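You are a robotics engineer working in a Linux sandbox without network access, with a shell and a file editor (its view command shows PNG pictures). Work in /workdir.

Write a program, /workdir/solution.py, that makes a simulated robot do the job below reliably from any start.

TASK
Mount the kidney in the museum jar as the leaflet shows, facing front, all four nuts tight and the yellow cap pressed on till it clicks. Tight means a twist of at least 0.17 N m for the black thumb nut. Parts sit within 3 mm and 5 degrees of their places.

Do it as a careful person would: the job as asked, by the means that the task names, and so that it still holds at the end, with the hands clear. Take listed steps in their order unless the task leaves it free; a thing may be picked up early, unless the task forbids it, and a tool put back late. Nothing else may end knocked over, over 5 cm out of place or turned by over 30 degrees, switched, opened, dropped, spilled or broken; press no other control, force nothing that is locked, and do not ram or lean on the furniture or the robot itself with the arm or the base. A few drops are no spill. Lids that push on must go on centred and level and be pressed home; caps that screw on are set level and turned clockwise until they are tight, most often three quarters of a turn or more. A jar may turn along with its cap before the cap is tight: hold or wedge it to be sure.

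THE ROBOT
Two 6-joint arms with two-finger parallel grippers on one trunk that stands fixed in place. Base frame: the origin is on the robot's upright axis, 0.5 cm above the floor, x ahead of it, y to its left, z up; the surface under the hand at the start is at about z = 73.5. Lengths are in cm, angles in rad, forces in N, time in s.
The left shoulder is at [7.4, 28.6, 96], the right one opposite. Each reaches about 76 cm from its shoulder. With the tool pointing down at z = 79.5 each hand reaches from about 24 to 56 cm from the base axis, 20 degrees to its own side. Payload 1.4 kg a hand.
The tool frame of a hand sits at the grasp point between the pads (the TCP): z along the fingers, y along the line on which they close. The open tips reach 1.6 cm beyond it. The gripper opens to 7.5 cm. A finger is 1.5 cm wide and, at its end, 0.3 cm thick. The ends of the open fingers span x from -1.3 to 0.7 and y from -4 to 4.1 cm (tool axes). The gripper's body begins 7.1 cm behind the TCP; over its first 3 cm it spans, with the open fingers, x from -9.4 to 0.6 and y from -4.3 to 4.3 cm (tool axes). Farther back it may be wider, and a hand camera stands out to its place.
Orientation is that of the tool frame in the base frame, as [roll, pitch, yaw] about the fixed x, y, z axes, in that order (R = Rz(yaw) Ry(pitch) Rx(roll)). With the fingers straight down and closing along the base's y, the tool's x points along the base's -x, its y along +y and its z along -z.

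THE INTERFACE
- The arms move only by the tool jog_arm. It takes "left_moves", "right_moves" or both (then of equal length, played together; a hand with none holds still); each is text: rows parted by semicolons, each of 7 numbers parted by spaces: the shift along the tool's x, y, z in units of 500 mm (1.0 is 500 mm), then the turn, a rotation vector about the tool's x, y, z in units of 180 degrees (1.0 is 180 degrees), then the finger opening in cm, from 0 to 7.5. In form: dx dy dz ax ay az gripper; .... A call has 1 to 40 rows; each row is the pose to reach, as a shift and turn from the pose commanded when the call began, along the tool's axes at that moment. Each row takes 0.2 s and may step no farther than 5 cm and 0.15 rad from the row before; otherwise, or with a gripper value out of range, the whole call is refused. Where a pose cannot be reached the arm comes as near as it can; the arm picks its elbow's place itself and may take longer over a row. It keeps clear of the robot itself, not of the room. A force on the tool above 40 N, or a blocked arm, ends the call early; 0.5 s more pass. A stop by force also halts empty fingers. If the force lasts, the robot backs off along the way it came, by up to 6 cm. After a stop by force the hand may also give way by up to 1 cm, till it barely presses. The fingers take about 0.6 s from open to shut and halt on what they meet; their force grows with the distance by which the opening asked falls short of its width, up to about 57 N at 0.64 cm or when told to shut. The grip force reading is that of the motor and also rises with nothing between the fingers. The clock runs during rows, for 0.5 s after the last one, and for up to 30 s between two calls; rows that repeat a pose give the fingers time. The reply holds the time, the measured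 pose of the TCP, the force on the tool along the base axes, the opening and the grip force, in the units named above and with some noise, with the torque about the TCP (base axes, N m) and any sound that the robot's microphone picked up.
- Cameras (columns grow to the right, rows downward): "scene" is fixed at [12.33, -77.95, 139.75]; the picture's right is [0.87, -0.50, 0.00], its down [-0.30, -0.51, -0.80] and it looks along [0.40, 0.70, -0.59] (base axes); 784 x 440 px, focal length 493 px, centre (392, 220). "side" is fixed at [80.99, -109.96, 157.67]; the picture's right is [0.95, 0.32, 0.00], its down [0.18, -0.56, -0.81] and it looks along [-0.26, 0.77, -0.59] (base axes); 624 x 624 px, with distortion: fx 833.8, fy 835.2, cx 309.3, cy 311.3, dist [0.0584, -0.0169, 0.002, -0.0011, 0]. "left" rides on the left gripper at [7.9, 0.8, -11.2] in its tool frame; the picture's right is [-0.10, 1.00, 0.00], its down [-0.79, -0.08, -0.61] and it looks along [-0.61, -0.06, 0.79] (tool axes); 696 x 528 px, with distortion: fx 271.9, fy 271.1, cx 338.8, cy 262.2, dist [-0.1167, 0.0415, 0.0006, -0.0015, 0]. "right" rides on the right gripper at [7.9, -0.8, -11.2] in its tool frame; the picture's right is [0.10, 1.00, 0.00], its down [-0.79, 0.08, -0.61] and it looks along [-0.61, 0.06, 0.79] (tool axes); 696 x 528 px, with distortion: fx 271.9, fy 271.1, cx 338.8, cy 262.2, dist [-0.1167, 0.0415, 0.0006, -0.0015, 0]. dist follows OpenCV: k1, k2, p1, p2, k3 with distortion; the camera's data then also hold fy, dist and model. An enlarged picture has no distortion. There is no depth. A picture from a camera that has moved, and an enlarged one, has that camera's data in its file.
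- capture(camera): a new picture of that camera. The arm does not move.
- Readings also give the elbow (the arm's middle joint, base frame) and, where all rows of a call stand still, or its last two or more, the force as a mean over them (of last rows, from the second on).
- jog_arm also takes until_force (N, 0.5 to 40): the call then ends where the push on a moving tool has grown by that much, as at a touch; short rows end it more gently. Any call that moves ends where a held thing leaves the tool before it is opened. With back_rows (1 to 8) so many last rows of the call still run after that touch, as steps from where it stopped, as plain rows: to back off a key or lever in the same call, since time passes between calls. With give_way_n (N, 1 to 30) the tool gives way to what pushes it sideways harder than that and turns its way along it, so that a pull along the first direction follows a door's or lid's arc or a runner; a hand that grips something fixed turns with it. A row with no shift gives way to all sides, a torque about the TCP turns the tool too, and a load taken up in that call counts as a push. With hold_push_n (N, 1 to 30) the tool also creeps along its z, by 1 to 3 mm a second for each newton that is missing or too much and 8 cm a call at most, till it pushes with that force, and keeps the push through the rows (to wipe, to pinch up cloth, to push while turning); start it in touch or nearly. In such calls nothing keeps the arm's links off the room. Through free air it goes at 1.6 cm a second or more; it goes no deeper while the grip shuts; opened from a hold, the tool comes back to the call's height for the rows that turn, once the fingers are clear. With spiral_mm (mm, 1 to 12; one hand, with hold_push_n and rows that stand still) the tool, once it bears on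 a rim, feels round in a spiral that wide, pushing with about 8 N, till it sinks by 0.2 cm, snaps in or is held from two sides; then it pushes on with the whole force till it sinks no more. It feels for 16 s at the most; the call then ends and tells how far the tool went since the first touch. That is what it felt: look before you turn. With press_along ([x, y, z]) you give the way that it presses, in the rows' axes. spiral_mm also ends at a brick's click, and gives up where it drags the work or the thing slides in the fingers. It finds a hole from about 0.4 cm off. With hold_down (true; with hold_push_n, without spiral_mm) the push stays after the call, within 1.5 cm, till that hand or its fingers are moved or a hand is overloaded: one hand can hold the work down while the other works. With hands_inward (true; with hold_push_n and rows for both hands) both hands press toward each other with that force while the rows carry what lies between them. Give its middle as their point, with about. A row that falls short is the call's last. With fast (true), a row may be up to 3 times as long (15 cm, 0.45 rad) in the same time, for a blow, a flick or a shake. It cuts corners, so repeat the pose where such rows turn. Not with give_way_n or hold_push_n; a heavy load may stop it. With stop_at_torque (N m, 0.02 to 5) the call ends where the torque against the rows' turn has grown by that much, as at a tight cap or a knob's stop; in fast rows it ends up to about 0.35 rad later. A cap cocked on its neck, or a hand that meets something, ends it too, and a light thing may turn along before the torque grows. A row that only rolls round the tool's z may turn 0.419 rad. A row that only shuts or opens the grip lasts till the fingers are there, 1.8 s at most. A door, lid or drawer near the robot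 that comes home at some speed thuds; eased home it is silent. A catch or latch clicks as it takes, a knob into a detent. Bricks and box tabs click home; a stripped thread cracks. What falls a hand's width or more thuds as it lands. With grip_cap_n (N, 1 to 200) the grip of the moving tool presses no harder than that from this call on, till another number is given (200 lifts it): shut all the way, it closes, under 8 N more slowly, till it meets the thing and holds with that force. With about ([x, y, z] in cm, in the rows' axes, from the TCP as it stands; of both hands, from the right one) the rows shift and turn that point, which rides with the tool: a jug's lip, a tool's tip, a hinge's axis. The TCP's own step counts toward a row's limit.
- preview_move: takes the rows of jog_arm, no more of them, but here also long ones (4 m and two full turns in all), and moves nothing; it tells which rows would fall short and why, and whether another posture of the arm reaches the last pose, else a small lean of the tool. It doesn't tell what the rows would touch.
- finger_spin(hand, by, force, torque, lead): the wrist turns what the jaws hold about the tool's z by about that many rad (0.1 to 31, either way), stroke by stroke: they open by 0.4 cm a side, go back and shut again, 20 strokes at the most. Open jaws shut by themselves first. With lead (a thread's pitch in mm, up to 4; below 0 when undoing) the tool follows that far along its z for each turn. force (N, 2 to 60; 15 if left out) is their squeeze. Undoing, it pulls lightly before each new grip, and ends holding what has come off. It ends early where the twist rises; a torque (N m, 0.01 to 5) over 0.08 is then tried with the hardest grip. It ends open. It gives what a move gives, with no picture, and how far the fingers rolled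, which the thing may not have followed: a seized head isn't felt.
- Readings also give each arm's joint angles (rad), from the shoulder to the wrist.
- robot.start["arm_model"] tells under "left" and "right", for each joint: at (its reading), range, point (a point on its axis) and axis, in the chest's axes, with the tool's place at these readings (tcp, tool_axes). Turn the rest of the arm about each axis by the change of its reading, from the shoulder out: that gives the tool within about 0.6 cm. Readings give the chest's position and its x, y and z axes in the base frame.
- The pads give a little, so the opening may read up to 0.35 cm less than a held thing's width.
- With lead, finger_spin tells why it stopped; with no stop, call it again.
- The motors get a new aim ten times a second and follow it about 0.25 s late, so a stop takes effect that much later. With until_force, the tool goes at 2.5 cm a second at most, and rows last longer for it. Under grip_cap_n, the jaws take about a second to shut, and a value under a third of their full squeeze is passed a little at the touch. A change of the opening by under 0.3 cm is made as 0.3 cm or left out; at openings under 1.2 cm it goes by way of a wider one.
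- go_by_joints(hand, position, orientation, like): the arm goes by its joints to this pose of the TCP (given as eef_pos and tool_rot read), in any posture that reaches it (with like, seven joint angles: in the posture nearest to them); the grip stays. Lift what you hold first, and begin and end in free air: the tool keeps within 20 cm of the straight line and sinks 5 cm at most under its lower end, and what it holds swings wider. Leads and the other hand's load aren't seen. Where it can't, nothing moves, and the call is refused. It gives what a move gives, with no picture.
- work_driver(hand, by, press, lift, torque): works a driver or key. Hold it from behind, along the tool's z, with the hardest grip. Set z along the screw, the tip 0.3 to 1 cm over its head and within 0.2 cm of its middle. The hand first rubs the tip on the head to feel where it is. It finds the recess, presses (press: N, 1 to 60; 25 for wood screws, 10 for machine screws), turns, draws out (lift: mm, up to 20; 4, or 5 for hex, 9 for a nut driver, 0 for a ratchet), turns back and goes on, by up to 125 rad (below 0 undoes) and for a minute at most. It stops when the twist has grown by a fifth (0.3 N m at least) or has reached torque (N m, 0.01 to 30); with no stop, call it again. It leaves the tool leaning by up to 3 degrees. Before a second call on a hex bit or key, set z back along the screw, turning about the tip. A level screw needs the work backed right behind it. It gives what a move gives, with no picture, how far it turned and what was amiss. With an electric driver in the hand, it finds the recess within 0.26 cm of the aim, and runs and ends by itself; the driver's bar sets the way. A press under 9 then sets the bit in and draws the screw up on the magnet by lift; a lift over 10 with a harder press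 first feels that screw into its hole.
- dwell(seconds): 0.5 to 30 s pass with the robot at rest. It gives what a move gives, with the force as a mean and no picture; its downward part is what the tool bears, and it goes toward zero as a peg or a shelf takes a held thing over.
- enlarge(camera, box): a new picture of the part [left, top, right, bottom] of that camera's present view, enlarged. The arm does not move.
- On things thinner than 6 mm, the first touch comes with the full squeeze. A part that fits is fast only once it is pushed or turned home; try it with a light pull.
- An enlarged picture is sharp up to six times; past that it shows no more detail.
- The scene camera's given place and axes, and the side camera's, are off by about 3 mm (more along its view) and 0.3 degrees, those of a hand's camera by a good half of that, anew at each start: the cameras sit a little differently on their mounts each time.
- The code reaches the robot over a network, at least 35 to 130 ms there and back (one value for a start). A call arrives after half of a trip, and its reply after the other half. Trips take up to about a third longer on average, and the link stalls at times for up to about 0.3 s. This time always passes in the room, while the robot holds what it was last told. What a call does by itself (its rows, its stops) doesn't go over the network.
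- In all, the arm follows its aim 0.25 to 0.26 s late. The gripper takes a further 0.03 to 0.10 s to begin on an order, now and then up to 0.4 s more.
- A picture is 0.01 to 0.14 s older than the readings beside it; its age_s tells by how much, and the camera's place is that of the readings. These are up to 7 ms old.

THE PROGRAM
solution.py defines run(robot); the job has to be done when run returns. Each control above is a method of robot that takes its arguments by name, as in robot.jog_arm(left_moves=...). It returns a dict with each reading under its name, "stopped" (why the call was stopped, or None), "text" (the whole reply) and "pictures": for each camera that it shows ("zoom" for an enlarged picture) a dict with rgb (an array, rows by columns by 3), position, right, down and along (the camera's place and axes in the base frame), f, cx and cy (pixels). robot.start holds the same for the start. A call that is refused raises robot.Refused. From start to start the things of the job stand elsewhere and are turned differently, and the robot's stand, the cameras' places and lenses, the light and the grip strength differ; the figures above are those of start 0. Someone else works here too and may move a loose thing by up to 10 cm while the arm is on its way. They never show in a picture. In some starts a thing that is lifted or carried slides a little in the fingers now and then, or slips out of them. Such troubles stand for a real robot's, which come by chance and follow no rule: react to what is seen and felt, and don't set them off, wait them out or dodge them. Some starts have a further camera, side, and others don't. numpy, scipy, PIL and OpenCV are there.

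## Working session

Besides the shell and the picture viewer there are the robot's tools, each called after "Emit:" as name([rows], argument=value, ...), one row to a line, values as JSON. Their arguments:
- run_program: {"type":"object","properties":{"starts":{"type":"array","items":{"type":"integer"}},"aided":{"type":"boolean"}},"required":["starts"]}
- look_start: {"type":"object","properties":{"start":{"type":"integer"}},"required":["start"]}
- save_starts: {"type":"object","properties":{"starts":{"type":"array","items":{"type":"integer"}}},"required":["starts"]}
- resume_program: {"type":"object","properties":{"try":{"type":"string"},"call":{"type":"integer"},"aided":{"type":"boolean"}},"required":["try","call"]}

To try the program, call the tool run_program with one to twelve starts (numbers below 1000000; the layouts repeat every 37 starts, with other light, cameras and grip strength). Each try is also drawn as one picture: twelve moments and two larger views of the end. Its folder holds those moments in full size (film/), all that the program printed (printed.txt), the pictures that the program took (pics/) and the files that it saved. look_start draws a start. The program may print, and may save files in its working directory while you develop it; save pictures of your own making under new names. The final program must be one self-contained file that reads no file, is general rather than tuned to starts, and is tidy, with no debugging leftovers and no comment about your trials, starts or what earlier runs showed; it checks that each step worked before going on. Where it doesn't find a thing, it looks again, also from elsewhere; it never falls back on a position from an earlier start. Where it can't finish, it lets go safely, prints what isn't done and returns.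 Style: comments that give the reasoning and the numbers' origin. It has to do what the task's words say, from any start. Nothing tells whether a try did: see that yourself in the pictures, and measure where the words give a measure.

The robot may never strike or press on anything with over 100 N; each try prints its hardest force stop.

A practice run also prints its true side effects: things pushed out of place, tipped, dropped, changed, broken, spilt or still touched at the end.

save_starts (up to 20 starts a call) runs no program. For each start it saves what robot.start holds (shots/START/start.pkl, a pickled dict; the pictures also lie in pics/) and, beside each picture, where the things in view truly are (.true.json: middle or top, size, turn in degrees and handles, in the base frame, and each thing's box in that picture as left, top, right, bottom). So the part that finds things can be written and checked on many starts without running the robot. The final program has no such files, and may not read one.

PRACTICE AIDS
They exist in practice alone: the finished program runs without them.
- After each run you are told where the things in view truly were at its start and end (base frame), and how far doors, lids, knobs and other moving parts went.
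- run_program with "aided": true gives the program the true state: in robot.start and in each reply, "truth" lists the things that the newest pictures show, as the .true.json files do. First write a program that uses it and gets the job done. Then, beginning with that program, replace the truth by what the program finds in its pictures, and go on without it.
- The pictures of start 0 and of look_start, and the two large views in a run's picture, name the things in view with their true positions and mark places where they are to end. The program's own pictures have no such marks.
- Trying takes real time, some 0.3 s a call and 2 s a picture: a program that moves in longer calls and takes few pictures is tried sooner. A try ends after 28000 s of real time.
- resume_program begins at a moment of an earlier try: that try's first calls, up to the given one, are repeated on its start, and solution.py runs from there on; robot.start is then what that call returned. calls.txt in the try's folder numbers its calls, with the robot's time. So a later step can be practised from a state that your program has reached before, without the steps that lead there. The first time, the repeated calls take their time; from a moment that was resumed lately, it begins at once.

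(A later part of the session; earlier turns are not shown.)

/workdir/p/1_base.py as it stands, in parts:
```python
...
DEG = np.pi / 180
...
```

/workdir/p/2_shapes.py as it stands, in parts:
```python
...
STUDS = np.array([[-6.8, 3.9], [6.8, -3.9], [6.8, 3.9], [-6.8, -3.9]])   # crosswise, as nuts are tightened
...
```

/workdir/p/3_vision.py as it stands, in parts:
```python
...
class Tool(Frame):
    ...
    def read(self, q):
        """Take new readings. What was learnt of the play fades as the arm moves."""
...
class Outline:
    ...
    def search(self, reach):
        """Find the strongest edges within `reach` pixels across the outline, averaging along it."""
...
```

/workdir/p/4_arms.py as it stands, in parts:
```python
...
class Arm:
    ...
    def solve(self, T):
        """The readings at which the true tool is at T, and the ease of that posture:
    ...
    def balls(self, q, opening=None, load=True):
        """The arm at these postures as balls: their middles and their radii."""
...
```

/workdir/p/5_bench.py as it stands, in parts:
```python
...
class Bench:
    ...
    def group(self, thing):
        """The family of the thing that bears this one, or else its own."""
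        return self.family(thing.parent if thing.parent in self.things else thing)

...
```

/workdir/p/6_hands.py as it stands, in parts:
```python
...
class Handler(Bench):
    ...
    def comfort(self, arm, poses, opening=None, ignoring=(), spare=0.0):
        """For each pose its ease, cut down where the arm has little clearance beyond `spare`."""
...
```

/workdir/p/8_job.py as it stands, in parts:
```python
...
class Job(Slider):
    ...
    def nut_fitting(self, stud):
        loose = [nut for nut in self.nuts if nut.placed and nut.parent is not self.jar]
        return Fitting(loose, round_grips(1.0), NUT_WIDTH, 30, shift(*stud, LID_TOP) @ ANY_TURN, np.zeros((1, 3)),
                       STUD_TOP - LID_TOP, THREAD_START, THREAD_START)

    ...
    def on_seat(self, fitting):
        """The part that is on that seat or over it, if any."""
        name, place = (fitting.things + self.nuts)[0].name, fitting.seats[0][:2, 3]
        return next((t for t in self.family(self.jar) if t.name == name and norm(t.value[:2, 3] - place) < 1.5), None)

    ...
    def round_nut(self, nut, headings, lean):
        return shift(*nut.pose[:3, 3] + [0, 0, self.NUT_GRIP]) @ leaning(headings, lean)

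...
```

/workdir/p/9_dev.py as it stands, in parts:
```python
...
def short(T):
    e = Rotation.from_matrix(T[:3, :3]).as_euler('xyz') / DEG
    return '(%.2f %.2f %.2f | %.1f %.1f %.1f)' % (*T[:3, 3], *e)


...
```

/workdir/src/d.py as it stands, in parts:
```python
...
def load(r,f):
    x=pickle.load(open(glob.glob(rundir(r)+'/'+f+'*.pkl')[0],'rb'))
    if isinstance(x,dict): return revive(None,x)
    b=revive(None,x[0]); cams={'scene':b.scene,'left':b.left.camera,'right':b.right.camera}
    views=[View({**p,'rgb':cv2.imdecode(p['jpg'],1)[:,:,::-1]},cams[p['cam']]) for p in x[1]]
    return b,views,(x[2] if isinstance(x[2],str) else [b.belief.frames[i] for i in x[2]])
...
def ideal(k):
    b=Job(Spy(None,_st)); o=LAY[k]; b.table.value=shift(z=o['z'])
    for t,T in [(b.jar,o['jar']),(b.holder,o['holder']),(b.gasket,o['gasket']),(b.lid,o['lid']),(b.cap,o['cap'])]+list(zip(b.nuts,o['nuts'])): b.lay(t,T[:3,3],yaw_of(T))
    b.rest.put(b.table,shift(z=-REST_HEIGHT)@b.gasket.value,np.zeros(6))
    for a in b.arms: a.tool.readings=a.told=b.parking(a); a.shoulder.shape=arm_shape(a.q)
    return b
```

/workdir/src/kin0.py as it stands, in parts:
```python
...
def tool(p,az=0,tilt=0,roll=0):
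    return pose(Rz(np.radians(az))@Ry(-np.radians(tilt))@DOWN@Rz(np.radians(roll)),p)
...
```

```bash
cd /workdir && for r in 72 70 73; do sed 's/  */ /g' runs/043_start$r/log.txt | grep -B6 -A3 -m3 TROUBLE | cut -c1-170; echo; done
```

```text
[785 1273s] o075 7.8s r:0.71/0.91/-0.04/-/-/0.89 l:0.81/0.84/0.44/0.79/-/- s:0.95/0.85/0.13/-/-/- jar (56.96 10.48 0.00 | -0.0 0.0 -86.8) d0.03; gasket (0.06 0.06 14.00 |
[785 1273s] gap 0.480
[792 1294s] o076 9.4s r:0.31/0.54/-0.16/-/0.28/0.54 l:0.77/0.83/0.43/0.78/-/- s:0.71/0.85/0.35/0.98/0.80/- jar (56.99 10.50 0.00 | -0.0 0.0 -86.9) d0.03; gasket (0.06 0.0
[796 1326s] o077 9.9s l:0.85/0.85/0.38/0.78/-/- r:0.20/0.56/-0.05/-/0.19/0.56 s:0.70/0.85/0.35/0.98/0.81/- jar (57.00 10.49 -0.00 | -0.0 0.0 -86.9) d0.03; gasket (0.06 0.
[796 1326s] gap 0.483
[809 1396s] < jog_arm stopped in row 2 (right hand): the held thing left the tool; the commanded pose is now the measured one ['stopped in row 2 (right hand): the held th
[809 1396s] TROUBLE the right arm stopped in row 2 (right hand): the held thing left the tool; the commanded pose is now the measured one
[817 1403s] o078 0.6s l:0.91 r:0.90 s:0.92 holder (66.62 35.10 -0.00 | 0.0 -0.0 -62.9) d0.01
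[821 1416s] o079 10.6s l:0.70/0.90/0.66/0.73/0.82/0.91 r:0.80/0.90/0.56/0.78/0.82/0.78 s:0.61/0.92/0.30/0.89/0.81/0.95 jar (57.00 10.47 -0.00 | -0.0 0.0 -87.0) d0.02; gas
[825 1423s] o080 0.3s l:0.95 r:0.94 s:0.93 cap (44.96 -27.16 0.00 | 0.0 -0.0 180.0) d0.02
[828 1425s] o081 0.3s l:0.90 r:0.89 nut (37.57 -3.42 -0.00 | -0.0 0.0 -180.0) d0.03
[828 1425s] stroke right 56.0 [80. -8.]
[834 1438s] o082 7.8s r:0.73/0.93/-0.11/-/-/0.87 l:0.73/0.88/0.61/-/0.74/0.89 s:0.94/0.91/0.12/-/-/- jar (56.98 10.48 -0.00 | -0.0 0.0 -86.9) d0.02; gasket (0.06 0.06 14.
[834 1438s] gap 0.453
[848 1462s] o083 9.3s r:0.12/0.61/-0.21/-0.02/-/0.03 l:0.78/0.89/0.59/-/0.76/0.68 s:0.70/0.84/0.31/0.98/0.82/- jar (57.01 10.50 -0.00 | -0.0 0.0 -87.0) d0.04; gasket (0.0
[852 1494s] o084 10.0s l:0.74/0.89/0.61/-/0.74/0.68 r:0.12/0.59/-0.18/0.14/0.43/0.06 s:0.71/0.84/0.34/0.98/0.86/- jar (57.01 10.50 -0.00 | -0.0 0.0 -87.0) d0.04; gasket (
[852 1494s] TROUBLE I don't see the nut where it should be
[860 1522s] o085 0.5s l:0.91 r:0.89 s:0.92 holder (66.64 35.12 0.00 | 0.0 -0.0 -62.9) d0.00
[864 1533s] o086 8.9s l:0.74/0.90/0.63/0.73/0.81/0.92 r:0.80/0.89/0.57/0.83/0.87/0.77 s:0.63/0.93/0.34/0.88/0.82/0.96 jar (57.01 10.47 -0.00 | -0.0 0.0 -87.0) d0.03; gask
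[868 1539s] o087 0.2s l:0.89 r:0.84 s:0.93 cap (44.98 -27.16 0.00 | 0.0 -0.0 180.0) d0.01
[871 1541s] o088 0.2s l:0.90 r:0.89 nut (37.59 -3.41 -0.00 | -0.0 0.0 -180.0) d0.01
[871 1541s] stroke right 56.0 [80. -8.]
[877 1554s] o089 7.7s r:0.80/0.91/-0.10/-/-/0.89 l:0.78/0.90/0.61/-/0.74/0.89 s:0.94/0.90/-0.03/-/-/- jar (57.00 10.48 -0.00 | -0.0 0.0 -87.0) d0.03; gasket (0.06 0.06 14
[877 1554s] gap 0.452
[892 1578s] o090 8.9s r:0.22/-0.28/0.60/0.08/-/0.03 l:0.73/0.90/0.60/-/0.73/0.62 s:0.70/0.80/0.31/0.98/0.92/- jar (57.00 10.49 -0.00 | -0.0 0.0 -87.0) d0.01; gasket (0.06
[896 1608s] o091 10.2s l:0.79/0.90/0.60/-/0.73/0.64 r:0.18/-0.11/0.64/0.10/0.03/0.05 s:0.70/0.80/0.31/0.98/0.93/- jar (57.00 10.49 -0.00 | -0.0 0.0 -87.0) d0.01; gasket (
[896 1608s] TROUBLE I don't see the nut where it should be
[904 1637s] o092 0.6s l:0.91 r:0.89 s:0.92 holder (66.65 35.13 0.00 | 0.0 -0.0 -62.9) d0.00
[908 1651s] o093 10.2s l:0.73/0.90/0.63/0.73/0.82/0.92 r:0.80/0.88/0.59/0.84/0.85/0.80 s:0.66/0.93/0.32/0.89/0.81/0.96 jar (57.03 10.48 -0.00 | -0.0 0.0 -87.0) d0.03; gas
[912 1657s] o094 0.3s l:0.95 r:0.96 s:0.93 cap (45.00 -27.16 0.00 | 0.0 -0.0 180.0) d0.01

[200 224s] lower 4.40 [-0.05 -0.11 4.62 -0.12 0.1 -0.29]
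[201 225s] lower 3.20 [-0.08 -0.2 3.21 -0.55 0.07 0.09]
[202 226s] lower 2.00 [-0.1 -0.24 1.94 -0.51 0.15 -0.13]
[203 227s] lower 1.80 [-0.07 -0.21 1.98 -0.39 0.04 -0.13]
[208 233s] o029 2.4s l:0.73/0.04 r:0.78/0.69 jar (49.43 -16.57 0.00 | 0.0 0.0 -87.4) d0.09; blue p (0.00 1.95 2.20 | 0.1 0.2 0.2) d0.00
[211 239s] o030 2.6s l:0.73/0.08 r:0.77/0.69 jar (49.43 -16.57 0.00 | 0.0 0.0 -87.4) d0.09; blue p (0.00 1.95 2.20 | 0.1 0.2 0.1) d0.00
[211 239s] TROUBLE I don't see the blue plate where it should be
[219 248s] o031 0.4s l:0.97 r:0.97 gasket (40.39 13.21 1.40 | -0.0 0.0 -103.0) d0.27
[223 254s] o032 3.1s l:0.86/0.66 r:0.87/0.54 s:0.90/0.81 holder (58.12 2.20 -0.00 | 0.0 -0.0 -88.6) d0.67; kidney (-0.01 -2.42 0.78 | 1.6 -0.0 0.1) d0.00
[227 258s] o033 0.9s l:0.80/0.79 r:0.82/0.62 s:0.77/0.85 jar (49.30 -16.67 -0.00 | 0.0 -0.0 -87.4) d0.07; blue p (0.10 1.96 2.21 | 0.1 -0.0 0.1) d0.10
--
[620 796s] gap 0.005
[621 798s] ===== STEP 9 nut 2 on and tight clock 777.7 MB 218
[621 798s] CHECKPOINT 09
[621 800s] grip right 3.016000231897292 (0.34 0.46 1.82 | 180.0 32.0 54.0)
[629 806s] o073 0.3s r:0.02 nut (39.89 -31.45 -0.00 | 0.0 0.0 180.0) d0.00
[632 809s] o074 1.5s r:0.03 s:0.05 nut (39.89 -31.45 -0.00 | 0.0 0.0 180.0) d0.00
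[632 809s] TROUBLE I don't see the nut where it should be
[639 816s] o075 0.7s l:0.92 r:0.88 s:0.87 holder (58.46 3.04 -0.00 | 0.0 0.0 -114.3) d0.07
[643 819s] o076 1.3s l:0.77/0.95/0.79/0.78 r:0.79/0.93/0.74/0.82 s:0.68/0.85/0.69/0.83 jar (49.47 -16.63 0.00 | -0.0 0.0 -87.5) d0.03; gasket (0.08 0.02 14.00 | 0.0 -0.0 
[646 822s] o077 0.2s r:0.94 s:0.95 cap (38.22 -46.59 0.00 | -0.0 0.0 -180.0) d0.03
--
[730 939s] gap 0.496
[772 1059s] o089 2.4s r:0.80/0.89/0.67/0.88/- s:0.71/0.87/0.54/0.85/- jar (49.49 -16.62 0.00 | -0.0 0.0 -87.8) d0.00; gasket (0.08 0.02 14.01 | -0.0 -0.0 -0.2) d0.00; lid
[772 1059s] gap 0.218
[801 1149s] o090 1.9s r:0.79/0.89/0.70/0.79/- s:0.69/0.88/0.55/0.82/- jar (49.49 -16.63 0.00 | -0.0 0.0 -87.8) d0.01; gasket (0.08 0.02 14.01 | -0.0 -0.0 -0.2) d0.00; lid
[801 1149s] gap 0.027
[805 1166s] < jog_arm stopped in row 6 (right hand): the held thing left the tool; the commanded pose is now the measured one ['stopped in row 6 (right hand): the held th
[805 1166s] TROUBLE the right arm stopped in row 6 (right hand): the held thing left the tool; the commanded pose is now the measured one
[811 1172s] o091 2.0s r:0.83/0.90/0.70/0.78/- s:0.68/0.90/0.56/0.84/- jar (49.49 -16.64 0.00 | -0.0 0.0 -87.8) d0.01; gasket (0.08 0.02 14.01 | -0.0 -0.0 -0.2) d0.00; lid
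[811 1172s] gap 0.018
[818 1183s] twist 0.08 0.08 2.21

[283 324s] CHECKPOINT 06
[283 324s] grip left 1.1994538974102729 (0.47 4.05 1.29 | 180.0 25.0 -0.0)
[288 329s] o034 0.4s l:0.97 gasket (43.43 30.93 1.40 | 0.0 -0.0 -127.0) d0.02
[295 333s] o035 0.1s l:0.98 gasket (43.42 30.92 1.40 | 0.0 -0.0 -127.0) d0.01
[298 336s] shut 2.44
[302 344s] < jog_arm stopped in row 6 (left hand): the held thing left the tool; the commanded pose is now the measured one ['stopped in row 6 (left hand): the held thing
[302 344s] TROUBLE the left arm stopped in row 6 (left hand): the held thing left the tool; the commanded pose is now the measured one
[306 347s] o036 0.3s l:0.98 gasket (44.59 28.16 1.40 | 0.0 -0.0 -137.5) d3.01
[312 352s] o037 0.4s l:0.98 r:0.97 s:0.97 gasket (44.60 28.13 1.40 | 0.0 -0.0 -137.6) d0.02
[316 355s] o038 0.5s l:0.92 r:0.82 s:0.81 holder (66.18 22.84 0.00 | 0.0 0.0 -110.1) d0.02
```

```bash
cd /workdir && sed -n '794,807p' runs/043_start70/calls.txt | tr '\n' ';'; echo; sed -n '796,811p' runs/043_start72/calls.txt | tr '\n' ';'; echo; grep "^\[805\|^\[809" runs/043_start7[02]/log.txt | cut -c1-500; grep -h "stroke\|grip " runs/043_start{70,72,73,51}/log.txt | grep stroke | tr '\n' ';'; ./m 043.72 3 520 o082 o083; cat > /tmp/a.py <<'E'
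exec(open('/workdir/src/d.py').read())
for f in 's075','s076','s082','s083','s090':
    b=load('043.72',f)[0]; a=b.right; print(f,a.q,a.told-a.q,a.trim,short(a.pose),a.solve(a.pose)[1],a.force,a.width)
b=load('043.72','s082')[0]; a=b.right
nut=b.on_seat(b.nut_fitting(STUDS[2])); print(short(nut.pose))
for lean in 40,44,48,52,56:
    h=np.arange(96,-60,-8)*DEG; P=b.round_nut(nut,h,lean*DEG); print(lean,a.solve(P)[1].round(1)); print('  ',b.comfort(a,P,3.6,[nut],.48).round(1))
E
python3 /tmp/a.py
```

```text
794 1054.4 s jog_arm;795 1056.2 s jog_arm;796 1057.4 s jog_arm;797 1060.8 s jog_arm;798 1062.6 s jog_arm;799 1063.7 s dwell;800 1063.8 s enlarge;801 1063.9 s enlarge;802 1066.9 s jog_arm;803 1068.7 s jog_arm;804 1072.6 s jog_arm;805 1075.1 s jog_arm;806 1076.3 s jog_arm;807 1079.7 s jog_arm;
796 1157.6 s enlarge;797 1168.6 s jog_arm;798 1169.6 s jog_arm;799 1170.7 s jog_arm;800 1171.7 s jog_arm;801 1173.5 s jog_arm;802 1176.1 s jog_arm;803 1177.3 s jog_arm;804 1179.9 s jog_arm;805 1181.1 s jog_arm;806 1182.0 s jog_arm;807 1183.0 s jog_arm;808 1184.0 s jog_arm;809 1186.9 s jog_arm;810 1189.0 s dwell;811 1191.0 s jog_arm;
runs/043_start70/log.txt:[805 1166s]   < jog_arm stopped in row 6 (right hand): the held thing left the tool; the commanded pose is now the measured one ['stopped in row 6 (right hand): the held thing left the tool; the commanded pose is now the measured one']
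runs/043_start70/log.txt:[805 1166s] TROUBLE the right arm stopped in row 6 (right hand): the held thing left the tool; the commanded pose is now the measured one
runs/043_start72/log.txt:[809 1396s]   < jog_arm stopped in row 2 (right hand): the held thing left the tool; the commanded pose is now the measured one ['stopped in row 2 (right hand): the held thing left the tool; the commanded pose is now the measured one']
runs/043_start72/log.txt:[809 1396s] TROUBLE the right arm stopped in row 2 (right hand): the held thing left the tool; the commanded pose is now the measured one
[511 536s] stroke right 36.0 [ 96. -48.];[716 920s] stroke right 20.0 [120. -96.];[890 1297s] stroke right 36.0 [ 88. -72.];[1128 1879s] stroke right 20.0 [120. -72.];[427 475s] stroke left 56.0 [ 48. -80.];[594 835s] stroke left 48.0 [ 40. -96.];[777 1255s] stroke right 56.0 [80. -8.];[828 1425s] stroke right 56.0 [80. -8.];[871 1541s] stroke right 56.0 [80. -8.];[915 1659s] stroke right 56.0 [80. -8.];[959 1781s] stroke right 56.0 [80. -8.];[509 562s] stroke left 48.0 [ 40. -88.];[687 879s] stroke right 36.0 [104. -40.];[850 1238s] stroke right 48.0 [ 88. -32.];[1041 1711s] stroke left 24.0 [  64. -112.];[474 571s] stroke left 56.0 [ 32. -88.];[664 970s] stroke right 40.0 [ 96. -48.];[825 1425s] stroke right 56.0 [ 80. -32.];[1030 1952s] stroke left 36.0 [  40. -104.];s075 [ 0.58  0.75 -0.33  0.06 -0.05  0.04] [ 0.    0.01 -0.01  0.01 -0.01  0.  ] [0. 0. 0. 0. 0. 0.] (60.52 3.40 93.22 | 179.7 56.5 -147.9) 6.3498705153449535 [-1.1 -1.4 -0.1] 3.63
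s076 [ 0.41  1.14 -1.03  0.65  0.68 -0.67] [0.01 0.   0.02 0.01 0.04 0.01] [0. 0. 0. 0. 0. 0.] (62.32 2.37 91.41 | -175.2 55.5 -97.7) 0.5748577873966809 [-1.1 -1.9 -0.4] 3.63
s082 [ 0.58  0.76 -0.33  0.06 -0.05  0.03] [-0.   -0.01  0.01  0.02  0.05  0.02] [ 0.   -0.    0.02  0.01  0.06  0.01] (60.54 3.59 92.73 | -179.4 56.3 -146.7) 6.302234807547286 [-2.6 -2.4  0.1] 3.59
s083 [ 0.41  1.1  -0.99  0.64  0.72 -0.66] [0.   0.01 0.01 0.04 0.05 0.01] [ 0.   -0.02  0.01  0.03  0.05  0.02] (61.22 3.03 91.98 | -178.9 56.7 -99.6) 0.7665352078948473 [-2.7 -0.9  0.2] 3.59
s090 [ 0.41  1.09 -0.96  0.63  0.72 -0.65] [-0.    0.02 -0.02  0.04  0.05  0.  ] [ 0.   -0.02  0.02  0.03  0.05  0.02] (60.93 3.10 92.06 | -179.8 56.7 -100.5) 0.8756909141519245 [-2.8 -2.  -0.5] 3.59
(61.25 3.89 89.20 | -0.4 0.6 153.0)
40 [ -7.2  -5.5  -4.   -2.6  -1.6  -0.7  -0.3   0.3   0.3   0.2  -0.3  -0.9  -1.8  -3.   -4.3  -5.9  -7.6  -9.5 -11.4 -13.3]
   [ -7.2  -5.5  -4.   -2.6  -1.6  -0.7  -0.3   0.3   0.3   0.2  -0.3  -0.9  -1.8  -3.   -4.3  -5.9  -7.6  -9.5 -11.4 -13.3]
44 [ -6.5  -4.5  -2.8  -1.3  -0.3   0.9   1.5   1.9   2.    1.8   1.4   0.7  -0.3  -1.6  -3.2  -5.   -7.   -9.1 -11.3 -13.4]
   [ -6.5  -4.5  -2.8  -1.3  -0.3   0.9   1.1   1.2   1.2   1.2   1.2   0.7  -0.3  -1.6  -3.2  -5.   -7.   -9.1 -11.3 -13.4]
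48 [ -5.8  -3.6  -1.6   0.1   1.4   2.4   3.1   3.6   3.7   3.5   3.    2.2   1.1  -0.3  -2.1  -4.1  -6.3  -8.7 -11.2 -13.6]
   [ -5.8  -3.6  -1.6   0.1   1.2   1.2   1.2   1.2   1.2   1.2   1.2   1.2   1.1  -0.3  -2.1  -4.1  -6.3  -8.7 -11.2 -13.6]
52 [ -5.   -2.6  -0.4   1.3   2.8   3.9   4.7   5.2   5.3   5.1   4.5   3.7   2.5   0.9  -0.9  -3.2  -5.7  -8.4 -11.2 -13.9]
   [ -5.   -2.6  -0.4   1.2   1.2   1.2   1.2   1.2   1.2   1.2   1.2   1.2   1.2   0.9  -0.9  -3.2  -5.7  -8.4 -11.2 -13.9]
56 [ -4.3  -1.6   0.7   2.6   4.2   5.4   6.2   6.7   6.9   6.6   6.    5.1   3.8   2.2   0.2  -2.2  -5.   -8.1 -11.2 -14.1]
   [ -4.3  -1.6   0.7   1.3   1.3   1.3   1.3   1.3   1.3   1.3   1.3   1.3   1.3   1.3   0.2  -2.2  -5.   -8.1 -11.2 -14.1]
```

View /workdir/v/m.jpg

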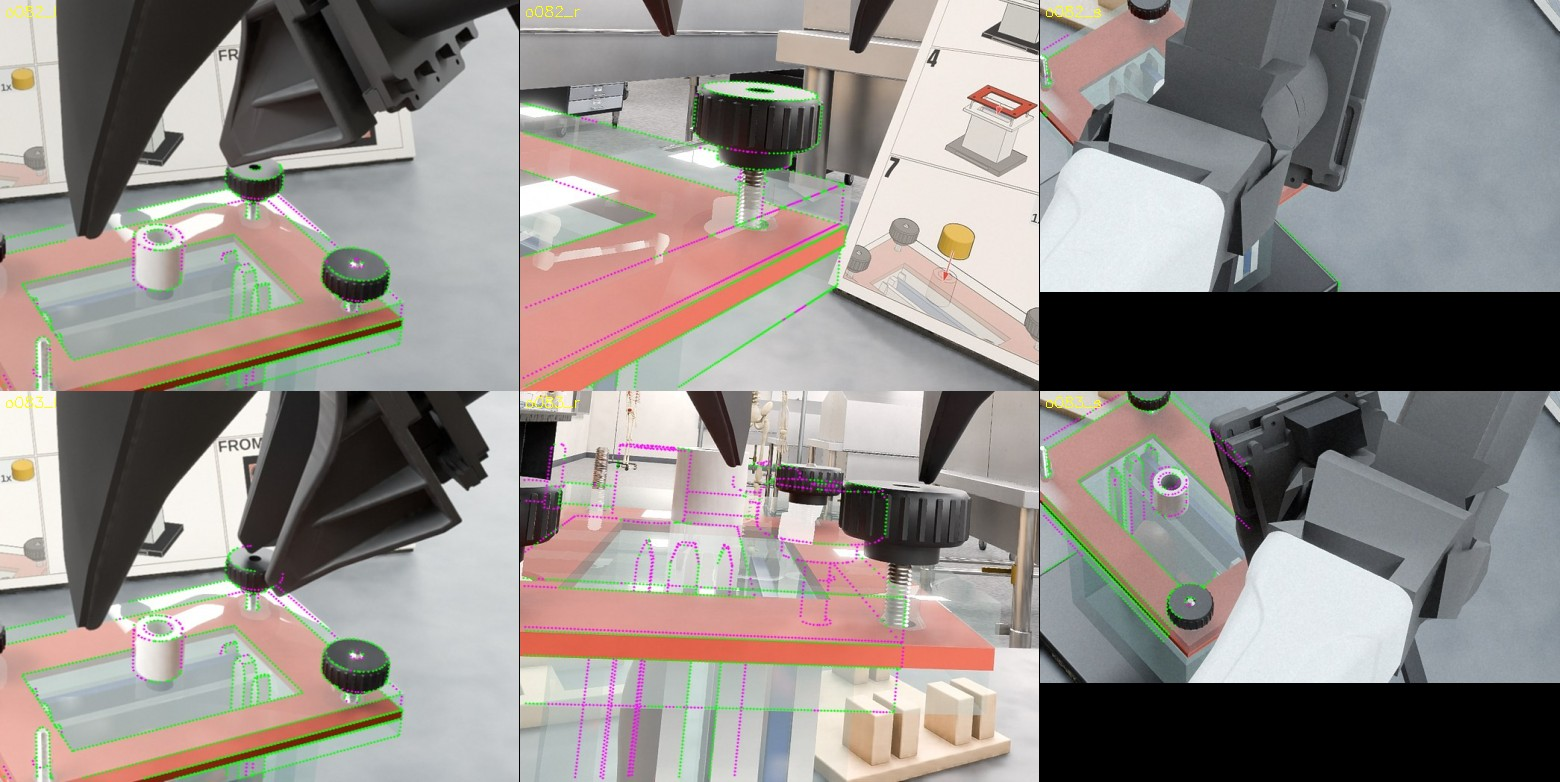

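```bash
cd /workdir && cat > /tmp/a.py <<'E'
exec(open('/workdir/src/d.py').read())
out=pickle.load(open('/workdir/runs/044_start0/prev.pkl','rb'))
b=ideal(0); a=b.right; a.tool.value=a.tool.value*0
import collections
print(collections.Counter(re.sub(r'[\d.]+','',t.split('(')[1].split(';')[0]) if '(' in t else t for q,t in out))
P=[];N=[]
for q,t in out:
    m=re.search(r'\(row (\d+): the arm would meet',t)
    if m:
        i=int(m.group(1))-1; P.append((q[i],i)); N+=list(q[:i])
    elif 'every' in t: N+=list(q)
N=np.array(N); print(len(P),len(N))
pickle.dump((P,N),open('/tmp/pn.pkl','wb'))
mN,r=a.balls(N,4.0)
# lowest x reached freely per (y,z) cell, for hand+wrist balls
sel=np.arange(len(r))<len(r)-6
x=(mN[...,0]-r)[:,sel].ravel(); y=mN[:,sel,1].ravel(); z=mN[:,sel,2].ravel()
ys=np.arange(-52,29,5); print('   ',' '.join('%4d'%v for v in ys))
for z0 in range(138,70,-4):
    print('%3d'%z0,' '.join('%4.0f'%x[k].min() if (k:=(abs(y-y0)<2.5)&(abs(z-z0)<2)).any() else '   .' for y0 in ys))
for q,i in P[:25]:
    m,r=a.balls(q,4.0); j=np.argmin((m[:,0]-r)[sel]); print(i,q,m[j],r[j],'wrist',m[-11],'elbow',m[-6])
E
python3 /tmp/a.py
```

```text
Counter({'every row is in reach': 217, "row : the arm would meet the robot's body": 181, "row : the arm can't take that pose from this posture": 1, 'row : the arm would meet the other arm': 1})
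182 9318
     -52  -47  -42  -37  -32  -27  -22  -17  -12   -7   -2    3    8   13   18   23   28
138    .    7    6    5    1   -1    3    3    0    0    2    3    2    .    .    .    .
134   18   14    2    2   -1    1    3    4    4    1    2    2    2   -2   21    .    .
130   23   12    1    1   -1    1    1   -0   -1   -1   -0   -1   -2   -2    4    .    .
126   22    1    5   -2   -0   -2   -0    2   -2   -1   -2   -1   -1    2    4    .    .
122    3   -3   -4   -2   -2   -1    1   -5   -1   -3   -2   -2   -2   -1    4    .    .
118   -0   -3   -5   -2   -1    2    2   -5   -6   -9   -2   -2   -4   -1    3    5    .
114   -4   -6   -5   -1    1    2   -0   -5   -7   -5   -2   -2   -2   -4    1    5    .
110    3   -7   -6    0   -2   -3   -3   -4   -3   -5   -3   -3   -3   -4   -4    7    .
106    1   -7    1   -1   -0    3   -2   -4   -4   -5   -3   -3   -6   -4   -4    5   13
102    3    1   -1   -2   -0    4    5   -6   -3    0   -2   -2   -3   -6    2    7   11
 98    3   -3   -4   -2   10    8    6   -6   -6   -5   -5   -1   -7   -3    3    4   11
 94    1    5   -1   -3   10   12    4    8   -4   -2    2   -1    1   -6    1    4   20
 90   10    6    1    8    9   10    8   10    1   -5    5   -3    6   -2    6    5   19
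 86   11    3   11   14   10   16   15   10   16   16   11    9   13    7    7   12   22
 82   16   13   16   16   17   17   16   15   17   17   17   16   16   17   18   17    .
 78    .   20   19   18   20   18   15   19   19   16   21   14   16   21   19   19    .
 74    .   22   21    .   21   28   21   16   17   33   33   14   26   22   22    .    .
16 [ 1.14  0.76  0.03  0.41 -0.12  0.32] [17.45  3.25 86.03] 2.0 wrist [ 23.33   7.95 102.04] elbow [ 14.38 -11.65 115.15]
14 [ 1.26  0.94 -0.39  1.1  -0.33  1.84] [11.82 20.12 87.84] 2.0 wrist [ 20.68  14.95 103.85] elbow [ 13.23  -7.86 111.61]
27 [ 1.7   0.27  0.04  1.3  -1.07  1.62] [  0.99  10.07 112.27] 4.0 wrist [  1.76   3.87 119.88] elbow [  4.89 -21.11 121.47]
14 [ 0.47 -1.17  1.05  0.53 -0.63  0.26] [  7.11 -29.44 115.09] 4.2 wrist [  7.11 -29.44 115.09] elbow [-13.93 -40.14 106.18]
16 [ 1.05  0.44  0.92 -0.56 -0.1   0.11] [18.   -9.01 97.17] 4.2 wrist [18.   -9.01 97.17] elbow [ 12.57 -18.51 119.89]
11 [ 1.24  0.95 -0.42  0.78 -0.01  0.05] [17.92  6.71 89.21] 2.0 wrist [ 21.4   15.1  104.17] elbow [ 13.59  -7.78 111.35]
23 [-0.26 -0.54  1.03  1.1   0.43 -1.61] [ 13.69 -33.96  95.81] 0.0 wrist [ 18.41 -33.26 112.42] elbow [ -5.24 -27.05 118.62]
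26 [-1.51 -0.48  1.02  1.27  0.78 -1.91] [  1.55 -43.81  92.51] 2.0 wrist [  6.86 -43.91 112.07] elbow [  5.37 -19.82 119.41]
9 [ 1.27  0.96 -0.56  0.91  0.   -0.  ] [17.81  7.48 92.36] 2.0 wrist [ 20.5   16.27 107.24] elbow [ 13.05  -7.5  111.21]
10 [ 1.26  0.73  0.12  0.85 -1.21  1.72] [ 18.41   8.3  101.37] 4.2 wrist [ 18.41   8.3  101.37] elbow [ 12.02 -11.42 115.74]
21 [ 0.5  -0.02  1.24 -0.04  0.75 -1.03] [ 19.71 -22.58 101.56] 4.2 wrist [ 19.71 -22.58 101.56] elbow [  7.2  -29.35 122.39]
21 [ 0.22 -0.63  1.19  0.63  0.15 -0.36] [ 10.69 -32.79  93.2 ] 2.0 wrist [ 16.12 -27.78 109.33] elbow [ -7.24 -32.9  117.33]
28 [ 1.72 -0.04  0.34  0.47 -1.05  0.71] [  0.53   5.67 120.42] 4.0 wrist [  2.02  -4.05 120.87] elbow [  5.84 -28.94 122.38]
14 [ 1.23  0.62  0.65 -0.73 -0.44  0.26] [16.01 -1.33 95.79] 4.2 wrist [16.01 -1.33 95.79] elbow [ 11.74 -13.56 117.43]
31 [ 1.07 -0.82  0.76  1.44 -0.24  0.91] [ -0.67 -24.27 105.86] 2.0 wrist [  9.27 -24.01 121.37] elbow [ -2.28 -45.19 114.01]
22 [ 1.01  0.18  0.78  0.56 -0.26  1.39] [ 9.53 -3.73 90.26] 2.0 wrist [ 19.58  -8.24 105.4 ] elbow [  9.52 -24.36 121.99]
30 [ 1.46  0.24 -0.04  1.23 -0.29  1.14] [ -0.39   1.1  106.92] 2.0 wrist [  9.59   3.16 122.69] elbow [  6.88 -21.9  121.67]
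26 [ 0.43 -0.73  0.93  1.19  0.36 -1.09] [ 14.72 -26.04 116.81] 4.2 wrist [ 14.72 -26.04 116.81] elbow [ -8.22 -36.46 115.66]
21 [-0.83  0.05  1.18  0.15  0.35 -1.08] [  8.91 -46.52  84.77] 2.0 wrist [ 17.52 -42.72 101.21] elbow [  8.3  -32.54 122.36]
0 [ 1.33  1.27 -1.09  1.33 -0.62  1.49] [10.97 22.84 86.67] 2.0 wrist [ 18.31  20.95 105.25] elbow [ 12.4   -3.53 103.77]
30 [-1.68 -0.53  0.85  1.38  0.65 -1.79] [ -2.52 -43.26  97.9 ] 2.0 wrist [  4.55 -43.68 116.68] elbow [  7.2  -18.68 118.76]
11 [ 1.1   0.65  0.14  0.62 -0.61  1.31] [17.28  8.24 85.33] 2.0 wrist [ 23.98   5.09 103.85] elbow [ 14.18 -14.04 117.05]
23 [ 0.97 -0.27  0.92  0.54 -0.    0.  ] [ 12.05 -21.15  95.51] 2.0 wrist [ 16.23 -15.1  111.38] elbow [  3.14 -34.17 121.44]
22 [ 0.91 -0.01  1.07 -0.28  0.57 -0.49] [ 17.71 -15.   104.08] 4.2 wrist [ 17.71 -15.   104.08] elbow [  7.04 -28.67 122.4 ]
14 [-0.68 -0.13  1.34  0.05  1.11 -1.23] [ 15.87 -38.06 101.35] 4.2 wrist [ 15.87 -38.06 101.35] elbow [  4.84 -29.05 122.17]
```

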